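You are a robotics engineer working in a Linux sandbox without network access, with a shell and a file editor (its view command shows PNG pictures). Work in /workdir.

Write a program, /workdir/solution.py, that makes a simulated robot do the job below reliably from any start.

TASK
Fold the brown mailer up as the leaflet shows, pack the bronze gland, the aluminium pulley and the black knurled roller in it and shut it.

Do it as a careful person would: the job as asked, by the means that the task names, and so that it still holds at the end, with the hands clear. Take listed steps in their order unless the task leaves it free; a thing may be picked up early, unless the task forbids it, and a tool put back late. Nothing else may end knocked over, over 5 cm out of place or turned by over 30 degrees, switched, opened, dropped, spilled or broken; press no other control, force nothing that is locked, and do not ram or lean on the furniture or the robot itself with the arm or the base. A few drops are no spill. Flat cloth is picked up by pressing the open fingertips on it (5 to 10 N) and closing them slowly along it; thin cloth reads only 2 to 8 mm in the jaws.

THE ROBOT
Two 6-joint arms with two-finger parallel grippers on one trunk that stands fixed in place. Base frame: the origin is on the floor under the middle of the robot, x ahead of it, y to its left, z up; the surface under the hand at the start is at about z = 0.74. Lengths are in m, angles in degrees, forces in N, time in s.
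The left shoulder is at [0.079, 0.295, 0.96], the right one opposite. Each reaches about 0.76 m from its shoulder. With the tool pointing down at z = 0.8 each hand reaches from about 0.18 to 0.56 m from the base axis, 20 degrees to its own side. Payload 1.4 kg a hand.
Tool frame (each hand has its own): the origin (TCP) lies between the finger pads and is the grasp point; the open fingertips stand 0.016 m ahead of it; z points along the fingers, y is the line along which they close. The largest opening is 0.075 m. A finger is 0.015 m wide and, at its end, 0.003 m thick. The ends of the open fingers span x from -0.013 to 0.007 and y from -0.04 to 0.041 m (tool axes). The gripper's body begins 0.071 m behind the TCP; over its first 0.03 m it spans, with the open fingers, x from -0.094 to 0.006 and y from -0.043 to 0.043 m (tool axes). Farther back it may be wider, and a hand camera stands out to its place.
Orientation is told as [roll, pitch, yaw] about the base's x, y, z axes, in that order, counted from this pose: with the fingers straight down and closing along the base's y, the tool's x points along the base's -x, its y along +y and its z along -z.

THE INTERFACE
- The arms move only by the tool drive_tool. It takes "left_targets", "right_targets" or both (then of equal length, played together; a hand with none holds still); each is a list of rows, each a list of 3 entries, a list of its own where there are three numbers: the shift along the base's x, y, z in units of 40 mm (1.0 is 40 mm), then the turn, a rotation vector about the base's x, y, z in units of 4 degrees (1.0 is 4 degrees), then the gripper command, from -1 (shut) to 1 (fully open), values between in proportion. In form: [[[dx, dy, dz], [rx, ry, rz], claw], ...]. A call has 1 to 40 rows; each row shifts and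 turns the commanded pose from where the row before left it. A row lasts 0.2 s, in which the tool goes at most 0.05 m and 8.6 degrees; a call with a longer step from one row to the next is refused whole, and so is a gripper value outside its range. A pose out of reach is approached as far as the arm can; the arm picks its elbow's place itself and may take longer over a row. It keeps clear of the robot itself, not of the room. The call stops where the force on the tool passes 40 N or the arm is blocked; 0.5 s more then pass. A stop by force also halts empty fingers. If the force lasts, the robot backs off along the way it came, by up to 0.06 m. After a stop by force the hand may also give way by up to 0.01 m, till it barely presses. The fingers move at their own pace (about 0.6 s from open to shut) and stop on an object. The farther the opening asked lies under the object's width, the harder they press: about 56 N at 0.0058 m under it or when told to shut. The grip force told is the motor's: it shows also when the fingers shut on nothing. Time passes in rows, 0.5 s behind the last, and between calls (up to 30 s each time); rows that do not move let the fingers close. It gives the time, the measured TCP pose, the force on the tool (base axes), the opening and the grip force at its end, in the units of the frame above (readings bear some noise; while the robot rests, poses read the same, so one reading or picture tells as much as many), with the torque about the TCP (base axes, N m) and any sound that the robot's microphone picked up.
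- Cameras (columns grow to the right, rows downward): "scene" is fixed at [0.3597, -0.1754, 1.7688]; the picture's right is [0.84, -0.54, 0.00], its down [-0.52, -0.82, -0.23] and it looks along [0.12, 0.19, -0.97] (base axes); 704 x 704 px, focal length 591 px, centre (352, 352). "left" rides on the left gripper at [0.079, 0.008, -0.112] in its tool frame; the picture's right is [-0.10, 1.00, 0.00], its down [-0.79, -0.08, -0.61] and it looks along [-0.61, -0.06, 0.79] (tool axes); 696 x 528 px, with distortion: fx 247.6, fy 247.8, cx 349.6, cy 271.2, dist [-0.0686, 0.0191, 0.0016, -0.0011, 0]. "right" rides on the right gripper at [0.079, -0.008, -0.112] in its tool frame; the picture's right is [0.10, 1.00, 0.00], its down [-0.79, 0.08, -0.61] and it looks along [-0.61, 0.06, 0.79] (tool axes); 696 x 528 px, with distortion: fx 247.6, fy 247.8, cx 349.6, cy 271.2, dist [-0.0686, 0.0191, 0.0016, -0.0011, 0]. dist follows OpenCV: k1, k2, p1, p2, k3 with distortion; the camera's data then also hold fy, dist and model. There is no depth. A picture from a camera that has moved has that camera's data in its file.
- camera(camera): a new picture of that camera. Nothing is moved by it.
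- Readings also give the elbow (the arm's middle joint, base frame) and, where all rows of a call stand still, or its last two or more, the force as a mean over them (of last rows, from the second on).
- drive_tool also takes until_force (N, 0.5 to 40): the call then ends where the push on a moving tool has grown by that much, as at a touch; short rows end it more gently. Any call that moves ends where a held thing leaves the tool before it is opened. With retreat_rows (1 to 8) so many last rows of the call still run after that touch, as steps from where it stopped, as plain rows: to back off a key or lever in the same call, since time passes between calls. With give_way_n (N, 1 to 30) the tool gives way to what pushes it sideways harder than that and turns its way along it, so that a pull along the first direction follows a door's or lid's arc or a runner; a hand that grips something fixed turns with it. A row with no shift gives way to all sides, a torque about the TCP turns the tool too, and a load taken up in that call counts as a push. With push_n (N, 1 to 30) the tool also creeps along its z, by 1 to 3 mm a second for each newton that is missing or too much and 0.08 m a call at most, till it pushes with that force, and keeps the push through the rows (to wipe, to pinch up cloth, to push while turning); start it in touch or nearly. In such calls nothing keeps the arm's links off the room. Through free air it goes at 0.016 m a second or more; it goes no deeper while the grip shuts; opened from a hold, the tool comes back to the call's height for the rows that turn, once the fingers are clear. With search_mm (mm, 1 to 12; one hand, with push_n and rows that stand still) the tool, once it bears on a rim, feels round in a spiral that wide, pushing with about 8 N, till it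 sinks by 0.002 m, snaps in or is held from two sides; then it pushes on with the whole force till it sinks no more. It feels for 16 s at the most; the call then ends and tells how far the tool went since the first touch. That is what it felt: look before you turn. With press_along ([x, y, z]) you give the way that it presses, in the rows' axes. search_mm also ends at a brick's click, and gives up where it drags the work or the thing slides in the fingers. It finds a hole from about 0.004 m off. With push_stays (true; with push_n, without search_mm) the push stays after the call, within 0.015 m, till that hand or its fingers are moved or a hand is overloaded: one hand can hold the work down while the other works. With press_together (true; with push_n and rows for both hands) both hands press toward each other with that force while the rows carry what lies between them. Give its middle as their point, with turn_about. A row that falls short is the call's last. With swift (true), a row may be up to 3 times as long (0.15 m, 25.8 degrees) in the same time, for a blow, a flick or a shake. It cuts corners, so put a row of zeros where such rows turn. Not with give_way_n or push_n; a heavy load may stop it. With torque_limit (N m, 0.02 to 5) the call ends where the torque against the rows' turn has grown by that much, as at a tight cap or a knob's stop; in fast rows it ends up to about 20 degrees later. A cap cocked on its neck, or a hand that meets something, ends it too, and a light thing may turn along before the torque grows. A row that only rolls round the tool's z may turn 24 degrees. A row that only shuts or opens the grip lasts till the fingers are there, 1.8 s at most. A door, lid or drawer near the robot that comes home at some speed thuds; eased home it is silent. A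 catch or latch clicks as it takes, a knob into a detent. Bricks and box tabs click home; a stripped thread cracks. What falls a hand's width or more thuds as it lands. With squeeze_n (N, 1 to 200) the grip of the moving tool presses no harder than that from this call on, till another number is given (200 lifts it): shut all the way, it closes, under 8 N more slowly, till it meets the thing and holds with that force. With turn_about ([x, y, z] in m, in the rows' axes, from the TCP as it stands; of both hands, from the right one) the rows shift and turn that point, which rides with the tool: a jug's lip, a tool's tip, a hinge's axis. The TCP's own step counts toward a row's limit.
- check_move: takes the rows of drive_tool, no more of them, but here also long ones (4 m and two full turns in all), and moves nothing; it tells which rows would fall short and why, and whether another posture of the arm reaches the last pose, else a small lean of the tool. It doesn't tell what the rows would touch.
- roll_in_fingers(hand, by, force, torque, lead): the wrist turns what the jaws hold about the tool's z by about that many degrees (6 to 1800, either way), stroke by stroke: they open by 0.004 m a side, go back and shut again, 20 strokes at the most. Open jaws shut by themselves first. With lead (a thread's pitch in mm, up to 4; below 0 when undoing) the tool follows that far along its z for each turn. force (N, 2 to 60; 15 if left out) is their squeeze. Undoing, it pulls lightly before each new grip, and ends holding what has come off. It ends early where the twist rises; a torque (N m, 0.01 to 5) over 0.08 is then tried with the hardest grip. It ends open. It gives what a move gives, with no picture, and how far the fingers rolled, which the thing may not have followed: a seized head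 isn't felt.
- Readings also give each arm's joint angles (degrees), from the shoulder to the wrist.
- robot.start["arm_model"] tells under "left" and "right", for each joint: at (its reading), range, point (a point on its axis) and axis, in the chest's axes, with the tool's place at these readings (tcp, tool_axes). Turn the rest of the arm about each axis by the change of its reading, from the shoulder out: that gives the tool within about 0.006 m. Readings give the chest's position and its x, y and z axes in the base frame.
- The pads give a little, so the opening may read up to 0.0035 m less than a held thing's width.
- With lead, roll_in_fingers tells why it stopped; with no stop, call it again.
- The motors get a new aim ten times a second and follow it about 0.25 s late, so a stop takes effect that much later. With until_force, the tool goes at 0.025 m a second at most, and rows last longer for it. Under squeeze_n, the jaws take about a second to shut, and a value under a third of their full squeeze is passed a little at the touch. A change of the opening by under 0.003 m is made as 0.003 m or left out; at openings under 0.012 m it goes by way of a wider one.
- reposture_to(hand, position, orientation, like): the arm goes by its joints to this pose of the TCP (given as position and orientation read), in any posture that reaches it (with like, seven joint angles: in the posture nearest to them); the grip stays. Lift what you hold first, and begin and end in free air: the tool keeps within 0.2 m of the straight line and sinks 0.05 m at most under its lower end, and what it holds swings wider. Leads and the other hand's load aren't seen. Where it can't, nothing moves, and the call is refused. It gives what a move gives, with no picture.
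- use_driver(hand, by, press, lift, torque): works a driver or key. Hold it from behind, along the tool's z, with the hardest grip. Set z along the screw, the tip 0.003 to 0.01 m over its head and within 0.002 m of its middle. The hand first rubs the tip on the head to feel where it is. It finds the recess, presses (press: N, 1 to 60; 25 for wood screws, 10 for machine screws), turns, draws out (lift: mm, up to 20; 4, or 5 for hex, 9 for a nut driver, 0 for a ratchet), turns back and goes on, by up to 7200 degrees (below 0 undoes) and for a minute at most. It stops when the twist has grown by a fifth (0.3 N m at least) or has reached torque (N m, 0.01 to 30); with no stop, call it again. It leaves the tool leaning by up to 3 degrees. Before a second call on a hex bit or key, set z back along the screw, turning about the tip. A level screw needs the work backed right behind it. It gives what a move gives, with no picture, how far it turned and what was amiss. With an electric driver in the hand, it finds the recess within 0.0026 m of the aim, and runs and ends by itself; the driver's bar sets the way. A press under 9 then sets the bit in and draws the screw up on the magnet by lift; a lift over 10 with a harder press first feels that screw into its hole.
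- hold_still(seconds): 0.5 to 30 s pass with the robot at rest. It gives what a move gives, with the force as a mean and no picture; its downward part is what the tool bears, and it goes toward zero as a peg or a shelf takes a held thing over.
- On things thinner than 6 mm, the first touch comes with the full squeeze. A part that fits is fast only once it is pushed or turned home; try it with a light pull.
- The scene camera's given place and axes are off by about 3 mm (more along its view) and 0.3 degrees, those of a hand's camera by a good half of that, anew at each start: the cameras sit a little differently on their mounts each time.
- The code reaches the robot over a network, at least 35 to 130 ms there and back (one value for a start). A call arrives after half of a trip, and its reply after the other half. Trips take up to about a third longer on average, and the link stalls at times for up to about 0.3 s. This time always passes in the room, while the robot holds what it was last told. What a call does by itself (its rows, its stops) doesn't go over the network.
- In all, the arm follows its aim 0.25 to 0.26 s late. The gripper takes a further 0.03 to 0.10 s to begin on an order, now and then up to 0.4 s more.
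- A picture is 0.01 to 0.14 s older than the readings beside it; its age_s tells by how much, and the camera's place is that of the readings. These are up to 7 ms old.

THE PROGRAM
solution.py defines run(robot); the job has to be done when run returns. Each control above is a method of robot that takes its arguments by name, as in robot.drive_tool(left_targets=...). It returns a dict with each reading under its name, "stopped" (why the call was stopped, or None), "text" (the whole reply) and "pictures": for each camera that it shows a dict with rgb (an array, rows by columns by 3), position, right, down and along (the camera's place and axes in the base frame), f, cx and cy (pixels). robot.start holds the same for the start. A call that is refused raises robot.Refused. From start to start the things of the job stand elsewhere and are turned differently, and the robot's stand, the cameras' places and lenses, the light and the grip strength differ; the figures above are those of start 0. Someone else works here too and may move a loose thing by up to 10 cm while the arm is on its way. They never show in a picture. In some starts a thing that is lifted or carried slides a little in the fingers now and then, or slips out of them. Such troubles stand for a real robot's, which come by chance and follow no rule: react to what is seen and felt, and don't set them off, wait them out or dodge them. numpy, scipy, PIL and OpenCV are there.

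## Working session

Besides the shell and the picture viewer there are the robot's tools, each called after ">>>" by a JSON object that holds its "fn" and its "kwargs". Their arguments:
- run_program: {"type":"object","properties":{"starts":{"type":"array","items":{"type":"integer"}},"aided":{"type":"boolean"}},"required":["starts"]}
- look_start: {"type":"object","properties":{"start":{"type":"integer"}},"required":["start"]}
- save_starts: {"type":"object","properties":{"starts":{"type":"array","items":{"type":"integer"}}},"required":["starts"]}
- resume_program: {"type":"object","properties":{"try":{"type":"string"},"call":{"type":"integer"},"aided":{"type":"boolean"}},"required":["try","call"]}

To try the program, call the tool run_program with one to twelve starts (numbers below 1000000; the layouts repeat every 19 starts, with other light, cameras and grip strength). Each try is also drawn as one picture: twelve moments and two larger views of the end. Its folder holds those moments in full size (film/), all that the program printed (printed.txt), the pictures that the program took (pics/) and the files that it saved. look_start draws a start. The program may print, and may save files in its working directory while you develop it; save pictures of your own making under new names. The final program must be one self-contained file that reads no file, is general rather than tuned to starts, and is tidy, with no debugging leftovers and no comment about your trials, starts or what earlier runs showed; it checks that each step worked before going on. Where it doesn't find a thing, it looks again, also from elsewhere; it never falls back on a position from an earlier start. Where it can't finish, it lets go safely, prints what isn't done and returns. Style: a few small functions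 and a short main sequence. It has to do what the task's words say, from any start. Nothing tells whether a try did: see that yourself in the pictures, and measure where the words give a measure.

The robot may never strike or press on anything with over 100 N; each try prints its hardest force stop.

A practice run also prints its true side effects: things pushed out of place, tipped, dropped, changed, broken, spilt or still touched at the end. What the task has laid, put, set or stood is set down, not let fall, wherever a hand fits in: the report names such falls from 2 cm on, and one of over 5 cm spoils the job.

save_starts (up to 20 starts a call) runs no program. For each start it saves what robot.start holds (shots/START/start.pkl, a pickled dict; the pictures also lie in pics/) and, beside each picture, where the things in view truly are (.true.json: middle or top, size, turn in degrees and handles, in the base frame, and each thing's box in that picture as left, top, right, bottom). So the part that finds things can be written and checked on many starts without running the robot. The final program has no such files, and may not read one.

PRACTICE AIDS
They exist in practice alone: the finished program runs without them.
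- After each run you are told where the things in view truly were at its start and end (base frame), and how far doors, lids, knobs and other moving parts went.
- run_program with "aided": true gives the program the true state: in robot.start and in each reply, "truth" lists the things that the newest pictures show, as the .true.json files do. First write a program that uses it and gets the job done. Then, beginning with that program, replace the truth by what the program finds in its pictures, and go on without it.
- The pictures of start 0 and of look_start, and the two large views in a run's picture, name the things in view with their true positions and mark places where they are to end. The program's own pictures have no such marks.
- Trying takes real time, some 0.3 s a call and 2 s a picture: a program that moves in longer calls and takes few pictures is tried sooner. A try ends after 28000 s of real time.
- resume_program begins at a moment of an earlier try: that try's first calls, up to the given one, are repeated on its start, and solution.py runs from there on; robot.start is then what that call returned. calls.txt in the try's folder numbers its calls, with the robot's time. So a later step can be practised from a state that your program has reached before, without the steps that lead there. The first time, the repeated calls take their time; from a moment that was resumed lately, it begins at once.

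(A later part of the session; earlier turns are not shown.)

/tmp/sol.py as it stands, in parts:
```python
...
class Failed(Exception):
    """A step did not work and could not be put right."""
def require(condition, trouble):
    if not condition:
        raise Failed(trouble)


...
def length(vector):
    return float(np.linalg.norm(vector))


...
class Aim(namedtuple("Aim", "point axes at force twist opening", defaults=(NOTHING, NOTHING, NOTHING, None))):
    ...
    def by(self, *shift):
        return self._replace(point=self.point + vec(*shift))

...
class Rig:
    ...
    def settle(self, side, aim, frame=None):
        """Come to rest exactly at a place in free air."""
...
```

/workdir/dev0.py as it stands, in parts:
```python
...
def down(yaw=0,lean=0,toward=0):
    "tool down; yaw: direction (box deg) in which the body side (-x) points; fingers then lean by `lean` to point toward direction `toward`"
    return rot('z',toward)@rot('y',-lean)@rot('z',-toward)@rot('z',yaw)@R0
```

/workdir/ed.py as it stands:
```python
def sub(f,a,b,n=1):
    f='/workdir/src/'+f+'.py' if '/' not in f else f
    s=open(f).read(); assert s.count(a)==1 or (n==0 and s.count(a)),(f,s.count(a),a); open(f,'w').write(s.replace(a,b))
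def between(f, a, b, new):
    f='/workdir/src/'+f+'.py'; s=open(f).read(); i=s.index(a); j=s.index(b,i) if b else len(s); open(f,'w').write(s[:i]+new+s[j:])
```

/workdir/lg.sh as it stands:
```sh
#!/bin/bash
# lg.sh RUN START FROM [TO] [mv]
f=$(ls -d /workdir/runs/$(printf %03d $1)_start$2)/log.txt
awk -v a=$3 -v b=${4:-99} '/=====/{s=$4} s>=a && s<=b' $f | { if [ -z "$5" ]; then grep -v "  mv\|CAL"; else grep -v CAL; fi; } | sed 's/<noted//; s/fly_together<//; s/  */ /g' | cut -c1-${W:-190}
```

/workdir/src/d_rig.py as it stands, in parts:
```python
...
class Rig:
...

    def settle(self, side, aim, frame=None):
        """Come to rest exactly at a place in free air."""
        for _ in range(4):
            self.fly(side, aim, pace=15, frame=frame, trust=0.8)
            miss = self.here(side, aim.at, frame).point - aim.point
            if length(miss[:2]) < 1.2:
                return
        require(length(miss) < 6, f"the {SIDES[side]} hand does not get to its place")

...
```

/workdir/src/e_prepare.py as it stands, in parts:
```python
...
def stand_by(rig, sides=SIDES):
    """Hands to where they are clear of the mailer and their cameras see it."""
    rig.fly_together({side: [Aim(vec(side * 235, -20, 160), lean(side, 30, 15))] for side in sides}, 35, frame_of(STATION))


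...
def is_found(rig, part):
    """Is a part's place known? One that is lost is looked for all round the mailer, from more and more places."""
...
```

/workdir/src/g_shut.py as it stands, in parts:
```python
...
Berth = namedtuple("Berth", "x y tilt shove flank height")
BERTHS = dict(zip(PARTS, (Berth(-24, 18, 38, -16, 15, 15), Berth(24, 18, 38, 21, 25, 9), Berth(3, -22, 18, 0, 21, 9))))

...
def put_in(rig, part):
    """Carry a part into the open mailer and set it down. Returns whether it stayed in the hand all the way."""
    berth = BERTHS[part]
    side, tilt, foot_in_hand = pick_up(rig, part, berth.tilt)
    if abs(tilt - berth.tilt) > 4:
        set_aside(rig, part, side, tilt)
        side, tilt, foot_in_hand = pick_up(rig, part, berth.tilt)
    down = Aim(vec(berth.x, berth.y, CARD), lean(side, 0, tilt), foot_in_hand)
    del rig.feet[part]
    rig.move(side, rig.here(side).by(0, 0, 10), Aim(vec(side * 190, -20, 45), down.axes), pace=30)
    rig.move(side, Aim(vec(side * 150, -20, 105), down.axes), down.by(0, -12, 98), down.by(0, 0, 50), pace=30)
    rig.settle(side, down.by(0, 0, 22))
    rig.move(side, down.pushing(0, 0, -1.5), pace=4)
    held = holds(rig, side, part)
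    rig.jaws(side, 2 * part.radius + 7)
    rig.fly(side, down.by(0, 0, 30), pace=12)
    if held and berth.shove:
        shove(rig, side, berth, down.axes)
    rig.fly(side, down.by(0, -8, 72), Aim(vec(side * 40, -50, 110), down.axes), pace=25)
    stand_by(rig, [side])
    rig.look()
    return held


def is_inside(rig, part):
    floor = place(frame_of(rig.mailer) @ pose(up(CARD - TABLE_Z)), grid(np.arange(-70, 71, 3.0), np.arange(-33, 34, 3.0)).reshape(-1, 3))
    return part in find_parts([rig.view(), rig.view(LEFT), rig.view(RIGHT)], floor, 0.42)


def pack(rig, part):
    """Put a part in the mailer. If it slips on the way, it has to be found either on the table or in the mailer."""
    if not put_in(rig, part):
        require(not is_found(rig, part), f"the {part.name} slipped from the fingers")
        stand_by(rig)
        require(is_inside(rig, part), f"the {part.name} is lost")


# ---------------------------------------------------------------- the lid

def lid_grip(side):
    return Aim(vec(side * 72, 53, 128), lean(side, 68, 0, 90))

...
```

View /workdir/v/a.png

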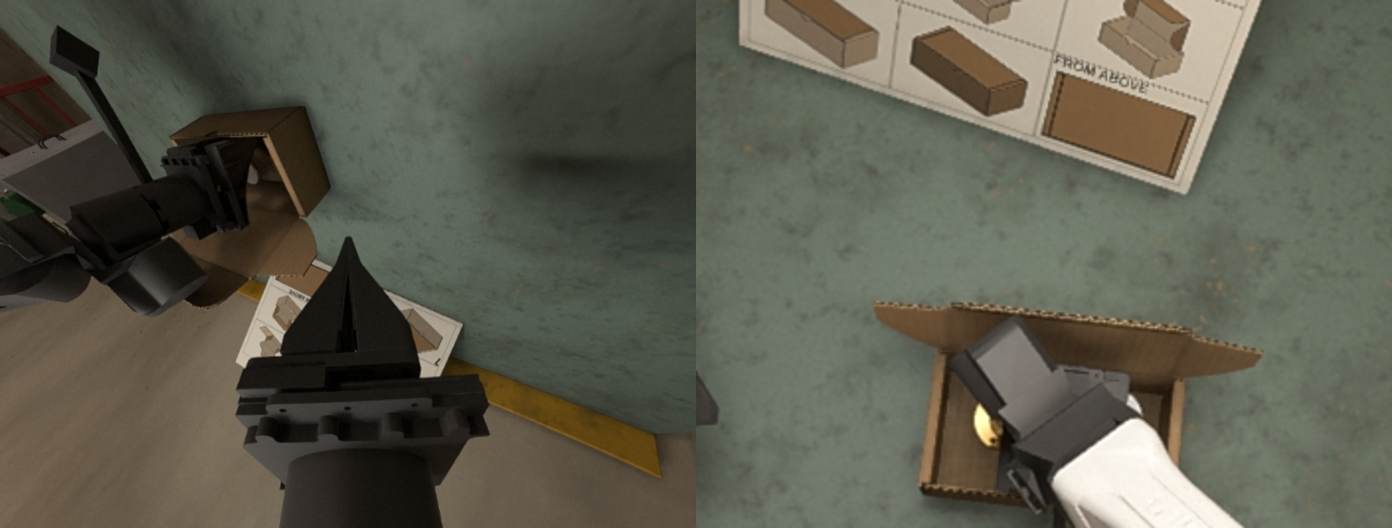

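```bash
cd /workdir; python3 - <<'EOF'
import sys; sys.path.insert(0,'/workdir')
from ed import *
sub('g_shut','Berth(-24, 18, 38, -16, 15, 15), Berth(24, 18, 38, 21, 25, 9), Berth(3, -22, 18, 0, 21, 9)','Berth(-24, 19, 38, -23, 15, 15), Berth(24, 18, 38, 18, 25, 9), Berth(-1, -14, 26, 0, 21, 9)')
sub('g_shut','rig.settle(side, down.by(0, 0, 22))','rig.settle(side, down.by(0, 0, 22), slack=20)')
sub('d_rig','def settle(self, side, aim, frame=None):','def settle(self, side, aim, frame=None, slack=6):')
sub('d_rig','require(length(miss) < 6,','require(length(miss) < slack,')
between('g_shut','def pack(','# ---------------------------------------------------------------- the lid','''def pack(rig, part):
    """Put a part in the mailer. One that slips has to turn up either on the table or in the mailer."""
    for _ in range(3):
        if not is_found(rig, part):
            stand_by(rig)
            return require(is_inside(rig, part), f"the {part.name} is lost")
        if put_in(rig, part):
            return
    raise Failed(f"the {part.name} keeps slipping from the fingers")


''')
EOF
W=330 ./lg.sh 93 11 5 5 mv | grep -B6 -A3 -m1 STOP;  for s in 0 3 6 7 10 12 13 14; do echo "$s: $(./lg.sh 93 $s 13 14 | grep -c 'jaws . 14 ') seat tries; $(./lg.sh 93 $s 13 14 mv | grep -A1 'heard' | grep -v heard | sed 's/.*F\[/F[/; s/ a\[.*//; s/.*jaws/jaws/' | tr '\n' ' ')"; done; grep -c "LOOK set_back" runs/093_*/log.txt
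```

```text
[98 t131] mv stroke<slide_sideways l [362.5 189.2 2. ] e[ 0.9 -2.1 0.7] F[-4.6 -0.5 -9. ] a[-0.2 -0.1 -0.1] r [ 524.9 -119.5 2. ] e[1.8 2.3 2.1] F[ 3.8 2.7 -9. ] a[ 0.2 -0.3 0.2] 
[99 t133] mv stroke l [362.5 189.2 72. ] e[-0.8 0. -3.8] r [ 524.9 -119.5 72. ] e[-0.3 -0.1 -4.8] 
[103 t135] LOOK stroke<slide_sideways [396.6 49. -53.6] [-1.4 7. 0.4] sh0.90 
[104 t138] mv stroke l [471. 243. 9.] e[ 1.8 -3.1 3.6] r [399.4 -98.1 9. ] e[1.4 0.9 2.2] 
[105 t139] mv stroke<slide_sideways l [471. 243. 2.] e[-4.5 -1. 0.7] F[ 0. 0. -9.] a[ 0.2 0.7 -0.1] r [399.4 -98.1 2. ] e[-2.9 -1.8 1.2] F[ 0. 0. -9.] a[-0.6 0.4 -0. ] 
[106 t143] !! stopped in row 15 (left hand): the force on the tool passed its limit at 40 N (the readings are from after the stop); the commanded pose is now the measured one 
[106 t143] STOP ('left_position', [0.3262, 0.2331, 0.7586]) ('left_ft_force', [-0.9, 2.4, 4.3]) ('left_opening', 0.0) ('left_joint angles', [10.0, 19.6, 0.0, 138.9, 15.1, 68.8, -79.6]) ('right_position', [0.4891, -0.073, 0.7675]) ('right_ft_force', [-0.8, -0.4, 0.2]) ('right_opening', 0.0) ('right_joint angles', [28.3, 43.5, 0.0
[106 t143] FAILED stopped in row 15 (left hand): the force on the tool passed its limit at 40 N (the readings are from after the stop); the commanded pose is now the measured one 
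[106 t143] EXC stopped in row 15 (left hand): the force on the tool passed its limit at 40 N (the readings are from after the stop); the commanded pose is now the measured one 
[107 t144] mv move<let_go l [-197.3 52.2 1.5] e[-0.1 0.1 0.1] 
0: 2 seat tries; F[ 0. 0. -20.] -- F[ 0. 0. -25.] 
3: 2 seat tries; F[ 0. 0. -25.] -- F[ 0. 0. -20.] 
6: 2 seat tries; F[ 0. 0. -12.] -- F[ 0. 0. -12.] 
7: 2 seat tries; F[ 0. 0. -12.] -- F[ 0. 0. -12.] 
10: 2 seat tries; F[ 0. 0. -12.] -- F[ 0. 0. -25.] 
12: 4 seat tries; F[ 0. 0. -12.] -- F[ 0. 0. -12.] 
13: 3 seat tries; F[ 0. 0. -12.] -- F[ 0. 0. -12.] 
14: 2 seat tries; F[ 0. 0. -12.] -- F[ 0. 0. -20.] 
runs/093_start0/log.txt:1
runs/093_start10/log.txt:1
runs/093_start11/log.txt:0
runs/093_start12/log.txt:1
runs/093_start13/log.txt:1
runs/093_start14/log.txt:1
runs/093_start15/log.txt:0
runs/093_start3/log.txt:1
runs/093_start6/log.txt:1
runs/093_start7/log.txt:1
```

```bash
cd /workdir && ls && wc -l src/*.py && cat build.sh && cat src/h_main.py src/z_dev.py
```

```text
__pycache__
build.sh
c2.py
c3.py
c4.py
cal.py
dev0.py
dev1.py
dry.py
dry2.py
e.py
ed.py
ev.py
film.py
fit0.py
geo.py
hand.py
ja.py
ld.py
lg.sh
lk.py
mk.sh
mont.py
off.py
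oldset.py
pics
rect.py
res.py
rs.py
runs
shots
solution.py
src
src_bak_c11
src_bak_c12
start0
state.py
v
  198 src/a_geometry.py
   79 src/b2_room.py
  217 src/b_vision.py
  142 src/c_arms.py
  157 src/d_rig.py
  253 src/e_prepare.py
  416 src/f_fold.py
  183 src/g_shut.py
   58 src/h_main.py
   82 src/z_dev.py
 1785 total
#!/bin/bash
# build.sh            -> clean solution.py ; build.sh dev [extra files] -> with dev hook
cd /workdir; F="src/a_geometry.py src/b_vision.py src/b2_room.py src/c_arms.py src/d_rig.py src/e_prepare.py src/f_fold.py src/g_shut.py src/h_main.py"
if [ "$1" = dev ]; then shift; cat $F src/z_dev.py "$@" > solution.py; else cat $F > solution.py; fi; python3 -m py_compile solution.py


# ---------------------------------------------------------------- the job

def let_go(rig):
    """Take all pressure off, open the hands and bring them clear, as far as that goes."""
    for side, arm in rig.arms.items():
        with suppress(Failed):
            here = rig.here(side)
            rig.move(side, here, pace=25)
            rig.jaws(side, min(arm.opening + 45, FULL_OPENING) if arm.opening > 2 else 0)
            rig.fly(side, here.back(35).by(0, 0, 45), here.back(70).by(0, 0, max(45, 120 - here.point[2])), pace=18)
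    if rig.mailer["back"] < 20 or abs(wrap(rig.mailer["yaw"] - STATION["yaw"])) < 30:
        with suppress(Failed):
            stand_by(rig)


def attempt(rig, step, *arguments, tries=3):
    """Do a step; after a failure let go, look anew and try again. Returns what went wrong in the end, if anything."""
    trouble = None
    for _ in range(tries):
        try:
            if trouble and rig.room:
                rig.look({name: rig.mailer[name] for name in CREASES}, 4, drift=16)
            step(rig, *arguments)
            return None
        except Failed as failure:
            trouble = failure
        let_go(rig)
    return trouble


STEPS = [
    ("find the mailer", find_blank),
    ("measure the arms", calibrate),
    *[(f"put the {part.name} aside", park, part) for part in PARTS],
    ("turn the mailer", slide_sideways),
    ("lift the flap", lift_flap),
    ("raise the back wall", raise_back),
    ("fold the front wall", fold_front),
    ("turn the mailer back", carry),
    ("fold the back wall", fold_back),
    *[(f"fold the {SIDES[side]} ears", fold_ears, side) for side in (LEFT, RIGHT)],
    *[(f"roll in the {SIDES[side]} wall", close_side, side) for side in (RIGHT, LEFT)],
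    *[(f"pack the {part.name}", pack, part) for part in PARTS],
    ("fold the flap and the wings", fold_lid_parts),
    ("shut the lid", shut),
]


def run(robot):
    rig = Rig(robot)
    for number, (_, step, *arguments) in enumerate(STEPS):
        trouble = attempt(rig, step, *arguments)
        if trouble:
            print(f"Stopped because {trouble}. Not done:", "; ".join(name for name, *_ in STEPS[number:]))
            return
    print("The mailer is folded, packed and shut.")


# ---- dev hook
import pickle as _pk, time as _time, base64 as _b64, zlib as _zl, traceback as _tb
np.set_printoptions(precision=1, suppress=True, linewidth=220)
_LONG = {'front wall': 'front', 'back wall': 'back', 'lid': 'lid', 'tuck flap': 'flap'}
_SH = {'front': 'F', 'back': 'B', 'lid': 'Lid', 'flap': 'Fl'}
_S = dict(T={}, t=0, n=0, states={}, looks=[], seen=set())
STATE, FROM, UNTIL, TRIES, PEEK = None, 0, 99, 3, ()
def log(*a):
    with open('log.txt', 'a') as f: print(f"[{_S['n']} t{_S['t']:.0f}]", *a, _S.pop('peek', '') if a[0] in ('  mv', '  jaws') else '', file=f)
def _short(n): return _SH.get(n) or ''.join(w[0] for w in n.split())
def _truth():
    T = _S['T']
    if 'brown mailer' not in T: return None
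    m = T['brown mailer']; o = dict(x=1000*m['centre'][0], y=1000*m['centre'][1], yaw=m['yaw'])
    for n, x in T.items():
        if 'now' in x and n in _S['seen']: w = n[13:]; o[_LONG.get(w, w.replace('outer wall', 'outer').replace('inner wall', 'inner').replace('wall top', 'top').replace('lid wing', 'wing'))] = x['now']
    return o
def _where(k=2): return '<'.join(f.name for f in _tb.extract_stack()[::-1][k:k+2])
_call, _look, _jaws, _tog, _require, _fp, _cal, _agree = Rig.call, Rig.look, Rig.jaws, Rig.together, require, find_parts, Arm.calibrate, agreement
class _Spy:
    def __init__(s, robot): s._r = robot
    def __getattr__(s, k): return getattr(s._r, k)
    def camera(s, camera):
        r = s._r.camera(camera=camera); _S['n'] += 1; t = r.get('truth') or []
        for x in (t['things'] if isinstance(t, dict) else t): _S['T'][x['name']] = x; _S['seen'].add(x['name'])
        return r
def call(self, control, **a):
    r = _call(self, control, **a); _S['t'] = r['time']; _S['n'] += 1; _S['seen'] = set()
    ex = [l for l in r['text'].split('\n') if any(k in l for k in ('short by', 'heard', 'stopped in'))]
    if ex: log('  !!', *[e.split('as far as the arm can')[-1][:200] for e in ex])
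    if r['stopped']: log('  STOP', *[(k, r[k]) for k in r if k.endswith(('ft_force', 'position', 'joint angles', 'opening')) and 'chest' not in k], r['stopped'])
    _S['r'] = r
    if _S.get('step') in PEEK:
        for c in ('scene', 'left', 'right'): self.robot.camera(camera=c)
        tr = _truth(); _S['peek'] = f" || {vec(tr['x'], tr['y'], tr['yaw'])} t{_S['T']['brown mailer']['tilt']} " + ' '.join(f"{_short(n)}={tr[n]:.0f}" for n in CREASES if abs(tr.get(n, 0)) > 3 and n not in self.locked)
    return r
def agreement(*a, **k):
    _S['share'] = _agree(*a, **k); return _S['share']
def look(self, *a, **k):
    try: return _look(self, *a, **k)
    finally:
        m, tr = self.mailer, _truth(); p = lambda m: vec(m['x'], m['y'], wrap(m['yaw']))
        s = ' '.join(f"{_short(n)}={m[n]:.0f}" + (f"({tr[n]:.0f})" if tr and n in tr and abs(tr[n]-m[n]) > 1.5 else '') for n in CREASES if (abs(m[n]) > 3 and n not in self.locked) or tr and abs(tr.get(n, m[n])-m[n]) > 3)
        log('LOOK', _where(), p(m), (p(m)-p(tr)) if tr else '', f"tilt{_S['T']['brown mailer']['tilt']}" if tr and _S['T']['brown mailer']['tilt'] else '', f"sh{_S['share'][1]:.2f}", s)
        _S['looks'].append(dict(n=_S['n'], t=_S['t'], mailer=dict(m), truth=tr, args=(a, k), arms=_pk.dumps({s: {k: v for k, v in x.__dict__.items() if k != 'sightings'} for s, x in self.arms.items()})))
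def jaws(self, side, opening, *a):
    o = _jaws(self, side, opening, *a); log('  jaws', SIDES[side][0], opening, '->', round(o, 1), _S['r'][SIDES[side]+'_grip_force']); return o
def together(self, paths, pace=10, frame=None, **k):
    r = _tog(self, paths, pace, frame, **k)
    log('  mv', _where(), *[f"{SIDES[s][0]} {p[-1].point} e{self.here(s, p[-1].at, frame).point-p[-1].point}" + (f" F{p[-1].force} a{turn_between(p[-1].axes, self.here(s, p[-1].at, frame).axes)}" if length(p[-1].force) else '') for s, p in paths.items()]); return r
def require(c, trouble):
    if not c: log('FAILED', trouble)
    _require(c, trouble)
def find_parts(*a):
    f = _fp(*a); log('PARTS', _where(), *[f"{p.name[:5]} {v[:2]}" + (f" e{v[:2]-1000*vec(*_S['T'][p.name]['centre'][:2])}" if p.name in _S['T'] else '') for p, v in f.items()]); return f
def _calibrate(self, given, seen, info):
    before = difference(self.camera(given, self.angles, self.errors), seen); _cal(self, given, seen, info)
    log('CAL', self.name, len(self.sightings), before, difference(self.camera(given, self.angles, self.errors), seen), np.round(_S['share'], 2))
Rig.call, Rig.look, Rig.jaws, Rig.together, Arm.calibrate = call, look, jaws, together, _calibrate
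def run(robot):
    robot = _Spy(robot)
    if STATE:
        rig = Rig.__new__(Rig); d, _S['n'] = _pk.loads(_zl.decompress(_b64.b64decode(STATE))); rig.__dict__.update(d); rig.robot = robot
        rig.arms = {}
        for s, x in d['arms'].items(): rig.arms[s] = Arm.__new__(Arm); rig.arms[s].__dict__.update(x)
        rig.feet = {p: d['feet'][p.name] for p in PARTS if p.name in d['feet']}
        if d['room']: rig.room = Room.__new__(Room); rig.room.__dict__.update(d['room'])
    else: rig = Rig(robot)
    for i, (name, step, *args) in list(enumerate(STEPS))[FROM:UNTIL+1]:
        d = {**rig.__dict__, 'robot': None, 'views': [], 'arms': {s: a.__dict__ for s, a in rig.arms.items()}, 'room': rig.room and rig.room.__dict__, 'feet': {p.name: f for p, f in rig.feet.items()}}
        _S['states'][i] = (_S['n'], _S['t'], _pk.dumps((d, _S['n']))); log('=====', i, name); _S['step'] = i
        def noted(rig, *args):
            try: step(rig, *args)
            except Failed as f: print(f"t{_S['t']:.0f} {i} {name}: {str(f)[:90]}"); log('EXC', f); raise
        try: trouble = attempt(rig, noted, *args, tries=TRIES)
        finally: _pk.dump(dict(states=_S['states'], looks=_S['looks']), open('states.pkl', 'wb'))
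        if i == 1: log('ERRORS', *[a.errors for a in rig.arms.values()], 'edge', rig.room.near_edge, 'limit', rig.room.limits[[50, 80, 110, 140, 170]])
        if trouble: print('GAVE UP'); break
    else: print('ALL DONE')
    log('END'); print('t', round(_S['t']))
```

```bash
cd /workdir && cat src/d_rig.py src/e_prepare.py
```

```text
# ---------------------------------------------------------------- the robot as a whole

TABLE = on_table(0, 0)
TIP_TO_TCP = pose(up(-TIP))
UNLIMITED = 200


def in_rows(start, keys, pace):
    """Keyframes cut into steps that one row can take. Each is a dict of side -> (pose, opening)."""
    rows = []
    for key in keys:
        steps = {side: difference(start[side] @ TIP_TO_TCP, goal @ TIP_TO_TCP) for side, (goal, _) in key.items()}
        count = 1 + int(max(max(length(step[:3]) / pace, length(step[3:]) / 8) for step in steps.values()))
        for share in np.arange(1, count + 1) / count:
            rows.append({side: (nudged(start[side] @ TIP_TO_TCP, share * steps[side]) @ pose(up(TIP)), key[side][1]) for side in key})
        start = {side: goal for side, (goal, _) in key.items()}
    return rows


class Rig:
    """The robot, with what is known of its arms and cameras, of the mailer, the parts and the room.

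    Aims are in the mailer's frame unless another is given.
    """

    def __init__(self, robot):
        self.robot = robot
        self.arms = {side: Arm(name, robot.start) for side, name in SIDES.items()}
        self.tables = {camera: table_colour(picture) for camera, picture in robot.start["pictures"].items()}
        self.scene = camera_pose(robot.start["pictures"]["scene"])
        self.mailer, self.views, self.room, self.feet = flat_mailer(), [], None, {}
        self.locked, self.clicks, self.swaying = set(), 0, False

    def call(self, control, **arguments):
        try:
            reply = getattr(self.robot, control)(**arguments)
        except self.robot.Refused as refusal:
            raise Failed(f"the robot refused a move: {refusal}")
        for arm in self.arms.values():
            arm.read(reply)
        self.clicks += reply["text"].count("click")
        self.swaying = control == "drive_tool"
        return reply

    def play(self, rows, **options):
        """Play rows of poses in one call, keeping track of the commands. Returns the row it ended in, if that was early."""
        before = {side: (arm.told, arm.reading) for side, arm in self.arms.items()}
        targets = {side: [] for side in rows[0]}
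        for row in rows:
            for side, (goal, opening) in row.items():
                arm = self.arms[side]
                step = difference(arm.told @ TIP_TO_TCP, goal @ TIP_TO_TCP).round(4)
                targets[side].append([list(step[:3] / 40), list(step[3:] / 4), float(2 * opening / FULL_OPENING - 1)])
                arm.told, arm.told_opening = goal, opening
        reply = self.call("drive_tool", **{f"{SIDES[side]}_targets": targets[side] for side in targets}, **options)
        if reply["stopped"]:
            for side, arm in self.arms.items():
                arm.told = arm.reading if length(difference(before[side][0], arm.told)) > 0.1 else before[side][1]
                arm.sag_known = False
            require("held thing left" in reply["stopped"], reply["stopped"])
            return int(re.search(r"row (\d+)", reply["stopped"])[1])
        short = re.search(r"(left|right) hand out of reach.*?row (\d+)", reply["text"])
        if short:
            for side, (goal, _) in rows[int(short[2]) - 1].items():
                arm = self.arms[side]
                arm.told = nudged(arm.reading, arm.sag) if arm.name == short[1] and not arm.loaded else goal
            return int(short[2])

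    def drive(self, rows, **options):
        """Drive along rows of poses. After a harmless stop or a row out of reach, the hands take up their way again."""
        held = {side: (arm.told, arm.told_opening) for side, arm in self.arms.items()}
        while rows:
            ended = self.play(rows[:40], **options)
            if not ended:
                rows = rows[40:]
            while ended:
                goal, rows = rows[min(ended, len(rows) - 1)], rows[ended + 1:]
                start = {side: arm.told for side, arm in self.arms.items()}
                ended = self.play(in_rows(start, [{**held, **goal}], 15)[:40]) and min(len(rows), 1)

    def together(self, paths, pace=10, frame=None, **options):
        """Move hands through lists of aims, in step. The pace is in mm a row."""
        keys = [{} for _ in range(max(map(len, paths.values())))]
        for side, aims in paths.items():
            arm = self.arms[side]
            angles, opening = arm.angles, arm.told_opening
            for number, key in enumerate(keys):
                aim = aims[min(number, len(aims) - 1)]
                goal, angles = arm.order(aim, frame_of(self.mailer) if frame is None else frame, angles)
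                opening = opening if aim.opening is None else aim.opening
                key[side], arm.loaded = (goal, opening), length(aim.force) > 3
        self.drive(in_rows({side: self.arms[side].told for side in paths}, keys, pace), **options)

    def move(self, side, *aims, **options):
        self.together({side: aims}, **options)

    def fly_together(self, paths, pace=30, frame=None, trust=0.15):
        """Move to places in free air, and learn how far the arms come to rest from their commands."""
        self.together(paths, pace, frame)
        for arm in (self.arms[side] for side in paths if trust):
            surprise = difference(arm.reading, arm.told) - arm.sag
            arm.sag += surprise * (trust if arm.sag_known and length(surprise) < 14 else 0.8)
            arm.sag_known = True

    def fly(self, side, *aims, **options):
        self.fly_together({side: aims}, **options)

    def settle(self, side, aim, frame=None, slack=6):
        """Come to rest exactly at a place in free air."""
        for _ in range(4):
            self.fly(side, aim, pace=15, frame=frame, trust=0.8)
            miss = self.here(side, aim.at, frame).point - aim.point
            if length(miss[:2]) < 1.2:
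                return
        require(length(miss) < slack, f"the {SIDES[side]} hand does not get to its place")

    def here(self, side, at=NOTHING, frame=None):
        """The aim that a hand holds now."""
        tip = np.linalg.inv(frame_of(self.mailer) if frame is None else frame) @ self.arms[side].tip()
        return Aim(place(tip, at), tip[:3, :3], at)

    def jaws(self, side, opening, squeeze=UNLIMITED):
        """Open or shut a hand where it stands. Returns the opening that it gets to."""
        self.drive([{side: (self.arms[side].told, opening)}] * 3, squeeze_n=squeeze)
        return self.arms[side].opening

    def wait(self, seconds):
        self.call("hold_still", seconds=seconds)

    def view(self, side=None):
        """A new picture from a hand's camera or, with no side, from the scene camera."""
        if self.swaying:
            self.wait(0.8)
        camera = SIDES.get(side, "scene")
        picture = self.robot.camera(camera=camera)["pictures"][camera]
        hiding = [shape for other, arm in self.arms.items() for shape in arm.solids(other != side)]
        if side is None:
            return View(picture, self.tables[camera], self.scene, (1, 0.05), hiding)
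        arm = self.arms[side]
        corrected = arm.camera(camera_pose(picture), arm.angles, arm.errors)
        return View(picture, self.tables[camera], corrected, (5, 1.5) if arm.loaded else (1, 0.3), hiding)

    def look(self, expected=None, doubt=12.0, drift=3.0, sides=SIDES):
        """Bring the mailer up to date. Creases that have moved are given with their likely angles. Returns it."""
        views, expected = [self.view()] + [self.view(side) for side in sides], expected or {}
        guess = {**self.mailer, **expected}
        spreads = {name: 0.01 if name in self.locked else doubt if name in expected else 2.0 for name in CREASES}
        for reach in (drift, 16.0, 55.0):
            for view in views:
                view.pose = view.given
            found = fit_mailer(views, guess, {**spreads, "x": reach, "y": reach, "yaw": 1 + reach / 4})
            if agreement(views, found)[1] > 0.62:
                self.mailer, self.views = found, views
                return found
        raise Failed("the mailer does not look as it should")


# ---------------------------------------------------------------- getting ready

STATION = {"x": 392.0, "y": 0.0, "yaw": -90.0}
TABLE_TOP = grid(np.arange(200, 880, 5.0), np.arange(-570, 571, 5.0)).reshape(-1, 3)
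PARKING_Y = 440.0
PRESS_SPOTS = np.array([(side * x, y, 0) for side in SIDES for x, y in (
    (210, -28), (210, 28), (131, -32), (131, 32), (120, 85), (120, -85), (112, 175), (50, 255), (60, 200), (60, 145), (60, 88), (60, 0), (60, -90))])


def from_shoulder(side, points):
    return np.asarray(points)[..., :2] - (60, -300 * side)


def reaching(side, point, tilt):
    """Tool axes over a point of the table, with the fingers tilted away from the shoulder."""
    x, y = from_shoulder(side, point)
    return turn("z", np.degrees(np.arctan2(y, x))) @ turn("y", -tilt) @ TOOL_DOWN


def stand_aside(rig, x=250, y=430, tilt=0):
    aims = {side: [Aim(vec(x, -side * y, 200), reaching(side, (x, -side * y), tilt))] for side in SIDES}
    rig.fly_together(aims, 40, TABLE)


def stand_by(rig, sides=SIDES):
    """Hands to where they are clear of the mailer and their cameras see it."""
    rig.fly_together({side: [Aim(vec(side * 235, -20, 160), lean(side, 30, 15))] for side in sides}, 35, frame_of(STATION))


def find_blank(rig):
    for x, y in ((250, 430), (380, 480)):
        stand_aside(rig, x, y)
        view = rig.view()
        view.slack = np.repeat((4, 0.3), 3)
        mailer = search_place(view, flat_mailer(420), 260, range(0, 360, 6), 8)
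        mailer, _ = refine([view], mailer, {"x": 50, "y": 50, "yaw": 20}, (10, 6, 4, 3, 2.5))
        if agreement([view], mailer)[1] > 0.62:
            rig.mailer, rig.scene = mailer, view.pose
            rig.feet = find_parts([view], TABLE_TOP)
            rig.room = Room(view, mailer, rig.feet.values())
            return
    raise Failed("the flat mailer is not to be seen")


def sight_blank(rig, side):
    """Learn from a hand's picture of the flat mailer where its camera truly is."""
    arm, view = rig.arms[side], rig.view(side)
    if len(arm.sightings) < 3:
        seeming = search_place(view, rig.mailer, 44, range(-9, 10, 3), 4)
        view.pose = frame_of(rig.mailer) @ np.linalg.inv(frame_of(seeming)) @ view.pose
    view.slack = np.repeat((12, 3), 3)
    _, information = refine([view], rig.mailer, {}, (20, 14, 9, 6, 4, 3, 2.5))
    score, share = agreement([view], rig.mailer)
    if share > 0.65 and score > 30:
        arm.calibrate(view.reported, view.pose, information[-6:, -6:])


def calibrate(rig):
    """Show the flat mailer to both hands' cameras from postures like those of the job."""
    for arm in rig.arms.values():
        arm.sightings = []
    before = rig.look(sides=())
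    for x, y, z, *attitude in ((150, 0, 160, 0, 0, 0), (130, 110, 110, 10, 25, 35), (140, -50, 100, 35, 0, 90), (140, -20, 90, 5, -12, 90),
                               (110, 40, 130, 62, 0, 90), (120, 20, 100, 0, 42, 0), (170, -10, 90, 55, 5, 0), (110, 150, 100, 55, 0, 0, 15)):
        rig.fly_together({side: [Aim(vec(side * x, y, z), lean(side, *attitude))] for side in SIDES}, 35, frame_of(STATION))
        for side in SIDES:
            sight_blank(rig, side)
    stand_by(rig)
    after = rig.look(sides=())
    require(length(difference(frame_of(before), frame_of(after))) < 2.5, "the mailer moved while it was measured")
    require(all(len(arm.sightings) >= 5 for arm in rig.arms.values()), "a hand's camera does not make out the mailer")


# ---------------------------------------------------------------- handling the parts

def is_found(rig, part):
    """Is a part's place known? One that is lost is looked for all round the mailer, from more and more places."""
    x, y, _ = place(np.linalg.inv(frame_of(rig.mailer)), TABLE_TOP).T
    for posture in ((250, 430, 0), (330, 230, 5), (470, 400, 25), (500, 240, 30)):
        if part not in rig.feet:
            stand_aside(rig, *posture)
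            rig.feet.update(find_parts([rig.view(), rig.view(LEFT), rig.view(RIGHT)], TABLE_TOP[(abs(x) > 115) | (abs(y) > 70)]))
    return part in rig.feet


def whereabouts(rig, part):
    require(is_found(rig, part), f"the {part.name} is not to be seen")
    return rig.feet[part]


def see_again(rig, part, side, reach):
    """Look near where a part was, and note where it is now or that it is lost."""
    found = find_parts([rig.view(), rig.view(side)], grid_around(rig.feet.pop(part), reach, 4))
    if part in found:
        rig.feet[part] = found[part]
    return part in found


def side_of(foot):
    return LEFT if foot[1] > 0 else RIGHT


def tilt_for(foot):
    return interp(length(from_shoulder(side_of(foot), foot)), (380, 500, 600, 700), (0, 22, 37, 52))


def grip_at(side, foot, tilt):
    axes = reaching(side, foot, tilt)
    return Aim(vec(*(foot[:2] + 6 * axes[:2, 2]), foot[2] - TABLE_Z + 2), axes)


def holds(rig, side, part):
    return abs(rig.arms[side].opening + 2 - 2 * part.radius) < 7


def draw_in(rig, part):
    """Take a far part between the very ends of the fingers and drag it nearer."""
    foot, side = rig.feet[part], side_of(rig.feet[part])
    outward = np.append(from_shoulder(side, foot), 0)
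    grip = Aim(foot - up(TABLE_Z - 7) - unit(outward) * max(-3, length(outward) - 712), reaching(side, foot, 54))
    nearer = grip.by(*(-80 * unit(outward)))
    rig.move(side, nearer.by(0, 0, 12), grip, grip, pace=12, frame=TABLE)
    rig.jaws(side, 0, 25)
    rig.move(side, nearer, frame=TABLE)
    rig.jaws(side, FULL_OPENING)
    rig.feet[part] = foot - 80 * unit(outward)


def pick_up(rig, part, wanted_tilt):
    """Take a part off the table. Returns the hand's side, its tilt, and where the part's foot is in the hand."""
    for _ in range(6):
        foot = whereabouts(rig, part)
        side, tilt = side_of(foot), max(tilt_for(foot), min(wanted_tilt, interp(foot[0], (290, 382), (0, 38))))
        above = grip_at(side, foot, tilt).back(interp(tilt, (25, 45), (25, 110))).opened(FULL_OPENING)
        rig.fly(side, above.by(0, 0, 70), above.by(0, 0, 35), frame=TABLE)
        if not see_again(rig, part, side, 130) or length(rig.feet[part] - foot) > 20:
            continue
        if length(from_shoulder(side, foot)) > 670:
            draw_in(rig, part)
            continue
        grip = grip_at(side, rig.feet[part], tilt)
        rig.settle(side, grip.by(0, 0, 22), TABLE)
        rig.move(side, grip, grip.pushing(0, 0, -3.5), pace=4, frame=TABLE)
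        rig.jaws(side, 0, 55)
        if holds(rig, side, part):
            foot_in_hand = place(np.linalg.inv(rig.arms[side].tip()), rig.feet[part]) * (1, 0, 1)
            rig.move(side, grip.by(0, 0, 30), pace=15, frame=TABLE)
            return side, tilt, foot_in_hand
        rig.jaws(side, FULL_OPENING)
    raise Failed(f"the {part.name} cannot be picked up")


def parking_spot(rig, part, side):
    others = [foot for other, foot in rig.feet.items() if other != part]
    spots = [vec(x, -side * PARKING_Y, TABLE_Z) for x in (392, 475, 558)]
    return max(spots, key=lambda spot: min([length(spot - foot) for foot in others] + [76]))


def set_aside(rig, part, side, tilt):
    """Set a part that a hand holds down at the side."""
    rig.feet[part] = parking_spot(rig, part, side)
    grip = grip_at(side, rig.feet[part], tilt)
    rig.move(side, grip.by(0, 0, 30), pace=25, frame=TABLE)
    if holds(rig, side, part):
        rig.move(side, grip.pushing(0, 0, -1), pace=4, frame=TABLE)
    rig.jaws(side, FULL_OPENING)
    rig.fly(side, grip.by(0, 0, 40), grip.by(0, 0, 100), frame=TABLE)
    see_again(rig, part, side, 40)


def park(rig, part):
    """Get a part out of the mailer's way and within easy reach."""
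    for _ in range(4):
        foot = whereabouts(rig, part)
        if abs(foot[1]) > PARKING_Y - 35 and foot[0] > 375 and tilt_for(foot) < 30:
            return
        side, tilt, _ = pick_up(rig, part, tilt_for(parking_spot(rig, part, side_of(foot))))
        set_aside(rig, part, side, tilt)
    raise Failed(f"the {part.name} cannot be put aside")


# ---------------------------------------------------------------- moving the mailer

def way_to(rig, goal):
    """The shift and turn that take the mailer to a goal, as far as the room allows."""
    goal, now = rig.room.fitted({**rig.mailer, **goal}), rig.mailer
    return vec(goal["x"] - now["x"], goal["y"] - now["y"], wrap(goal["yaw"] - now["yaw"]))


def arrived(way, distance=12, angle=4):
    return length(way[:2]) < distance and abs(way[2]) < angle


def frames_along(rig, way):
    stages = [{name: rig.mailer[name] + share * change for name, change in zip(("x", "y", "yaw"), way)}
              for share in np.linspace(0, 1, 2 + int(abs(way[2]) / 12))[1:]]
    return [frame_of(rig.mailer)] + [frame_of(rig.room.fitted({**rig.mailer, **stage})) for stage in stages]


def expect_at(rig, frame):
    rig.mailer = {**rig.mailer, "x": frame[0, 3], "y": frame[1, 3], "yaw": np.degrees(np.arctan2(frame[1, 0], frame[0, 0]))}


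def pressing_paths(rig, frames, press):
    """For each hand the path of the best spot to press on while the mailer goes through some frames, if there is one."""
    tracks = np.array([place(frame, PRESS_SPOTS) for frame in frames]).swapaxes(0, 1) - up(TABLE_Z - 2)
    reach = {side: np.linalg.norm(from_shoulder(side, tracks), axis=2) for side in SIDES}
    usable = {side: np.flatnonzero(((tracks[..., 0] > max(255, rig.room.near_edge + 20)) & (abs(reach[side] - 395) < 165)).all(1))
              for side in SIDES}
    pairs = [(np.linalg.norm(tracks[i, 0] - tracks[j, 0]) - 2 * max(reach[LEFT][i].max(), reach[RIGHT][j].max(), 480), i, j)
             for i in usable[LEFT] for j in usable[RIGHT] if (tracks[i, :, 1] - tracks[j, :, 1]).min() > 120]
    paths = {}
    for side, spot in zip(SIDES, max(pairs, default=())[1:]):
        axes = [turn("z", STATION["yaw"]) @ lean(side, 20, back, 90) for back in interp(reach[side][spot], (400, 560), (0, 24))]
        paths[side] = [Aim(*aim).pushing(0, 0, -press) for aim in zip(tracks[spot], axes)]
    return paths


def stroke(rig, way, press=9.0):
    """Slide the flat mailer along a way, or a part of it, under one fingertip of each hand."""
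    for share in ((1, 1, 1), (1, 1, 0.6), (0.6, 0.6, 0.3), (0.5, 0.5, 0)):
        frames = frames_along(rig, way * share)
        paths = pressing_paths(rig, frames, press)
        if paths:
            break
    require(paths, "the hands cannot reach the mailer")
    rig.fly_together({side: [path[0].pushing(0, 0, 0).by(0, 0, z).opened(0) for z in (60, 7)] for side, path in paths.items()}, 40, TABLE)
    rig.together({side: [path[0]] * 2 for side, path in paths.items()}, 10, TABLE)
    rig.together({side: [b.pushing(*(b.force + (0.35 * press + 1.5) * unit(b.point - a.point))) for a, b in zip(path, path[1:])]
                  for side, path in paths.items()}, 15, TABLE)
    rig.fly_together({side: [path[-1]] + [path[-1].pushing(0, 0, 0).by(0, 0, z) for z in (2, 70)] for side, path in paths.items()}, 25, TABLE)
    expect_at(rig, frames[-1])
    rig.look(drift=22)


def working_side(rig):
    """The side that the lid points to while the front wall is folded."""
    return RIGHT if abs(wrap(rig.mailer["yaw"] + 180)) < 90 else LEFT


def slide_sideways(rig):
    """Turn the flat mailer so that its front wall faces one of the hands."""
    stand_by(rig)
    rig.look()
    side = working_side(rig)
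    for _ in range(9):
        way = way_to(rig, {"x": STATION["x"], "y": -45.0 * side, "yaw": -90.0 - 72 * side})
        if arrived(way):
            return
        stroke(rig, vec(*(way[:2] * min(1.1, 130 / length(way[:2]))), np.clip(1.15 * way[2], -42, 42)))
    raise Failed("the mailer does not slide to its place")
```

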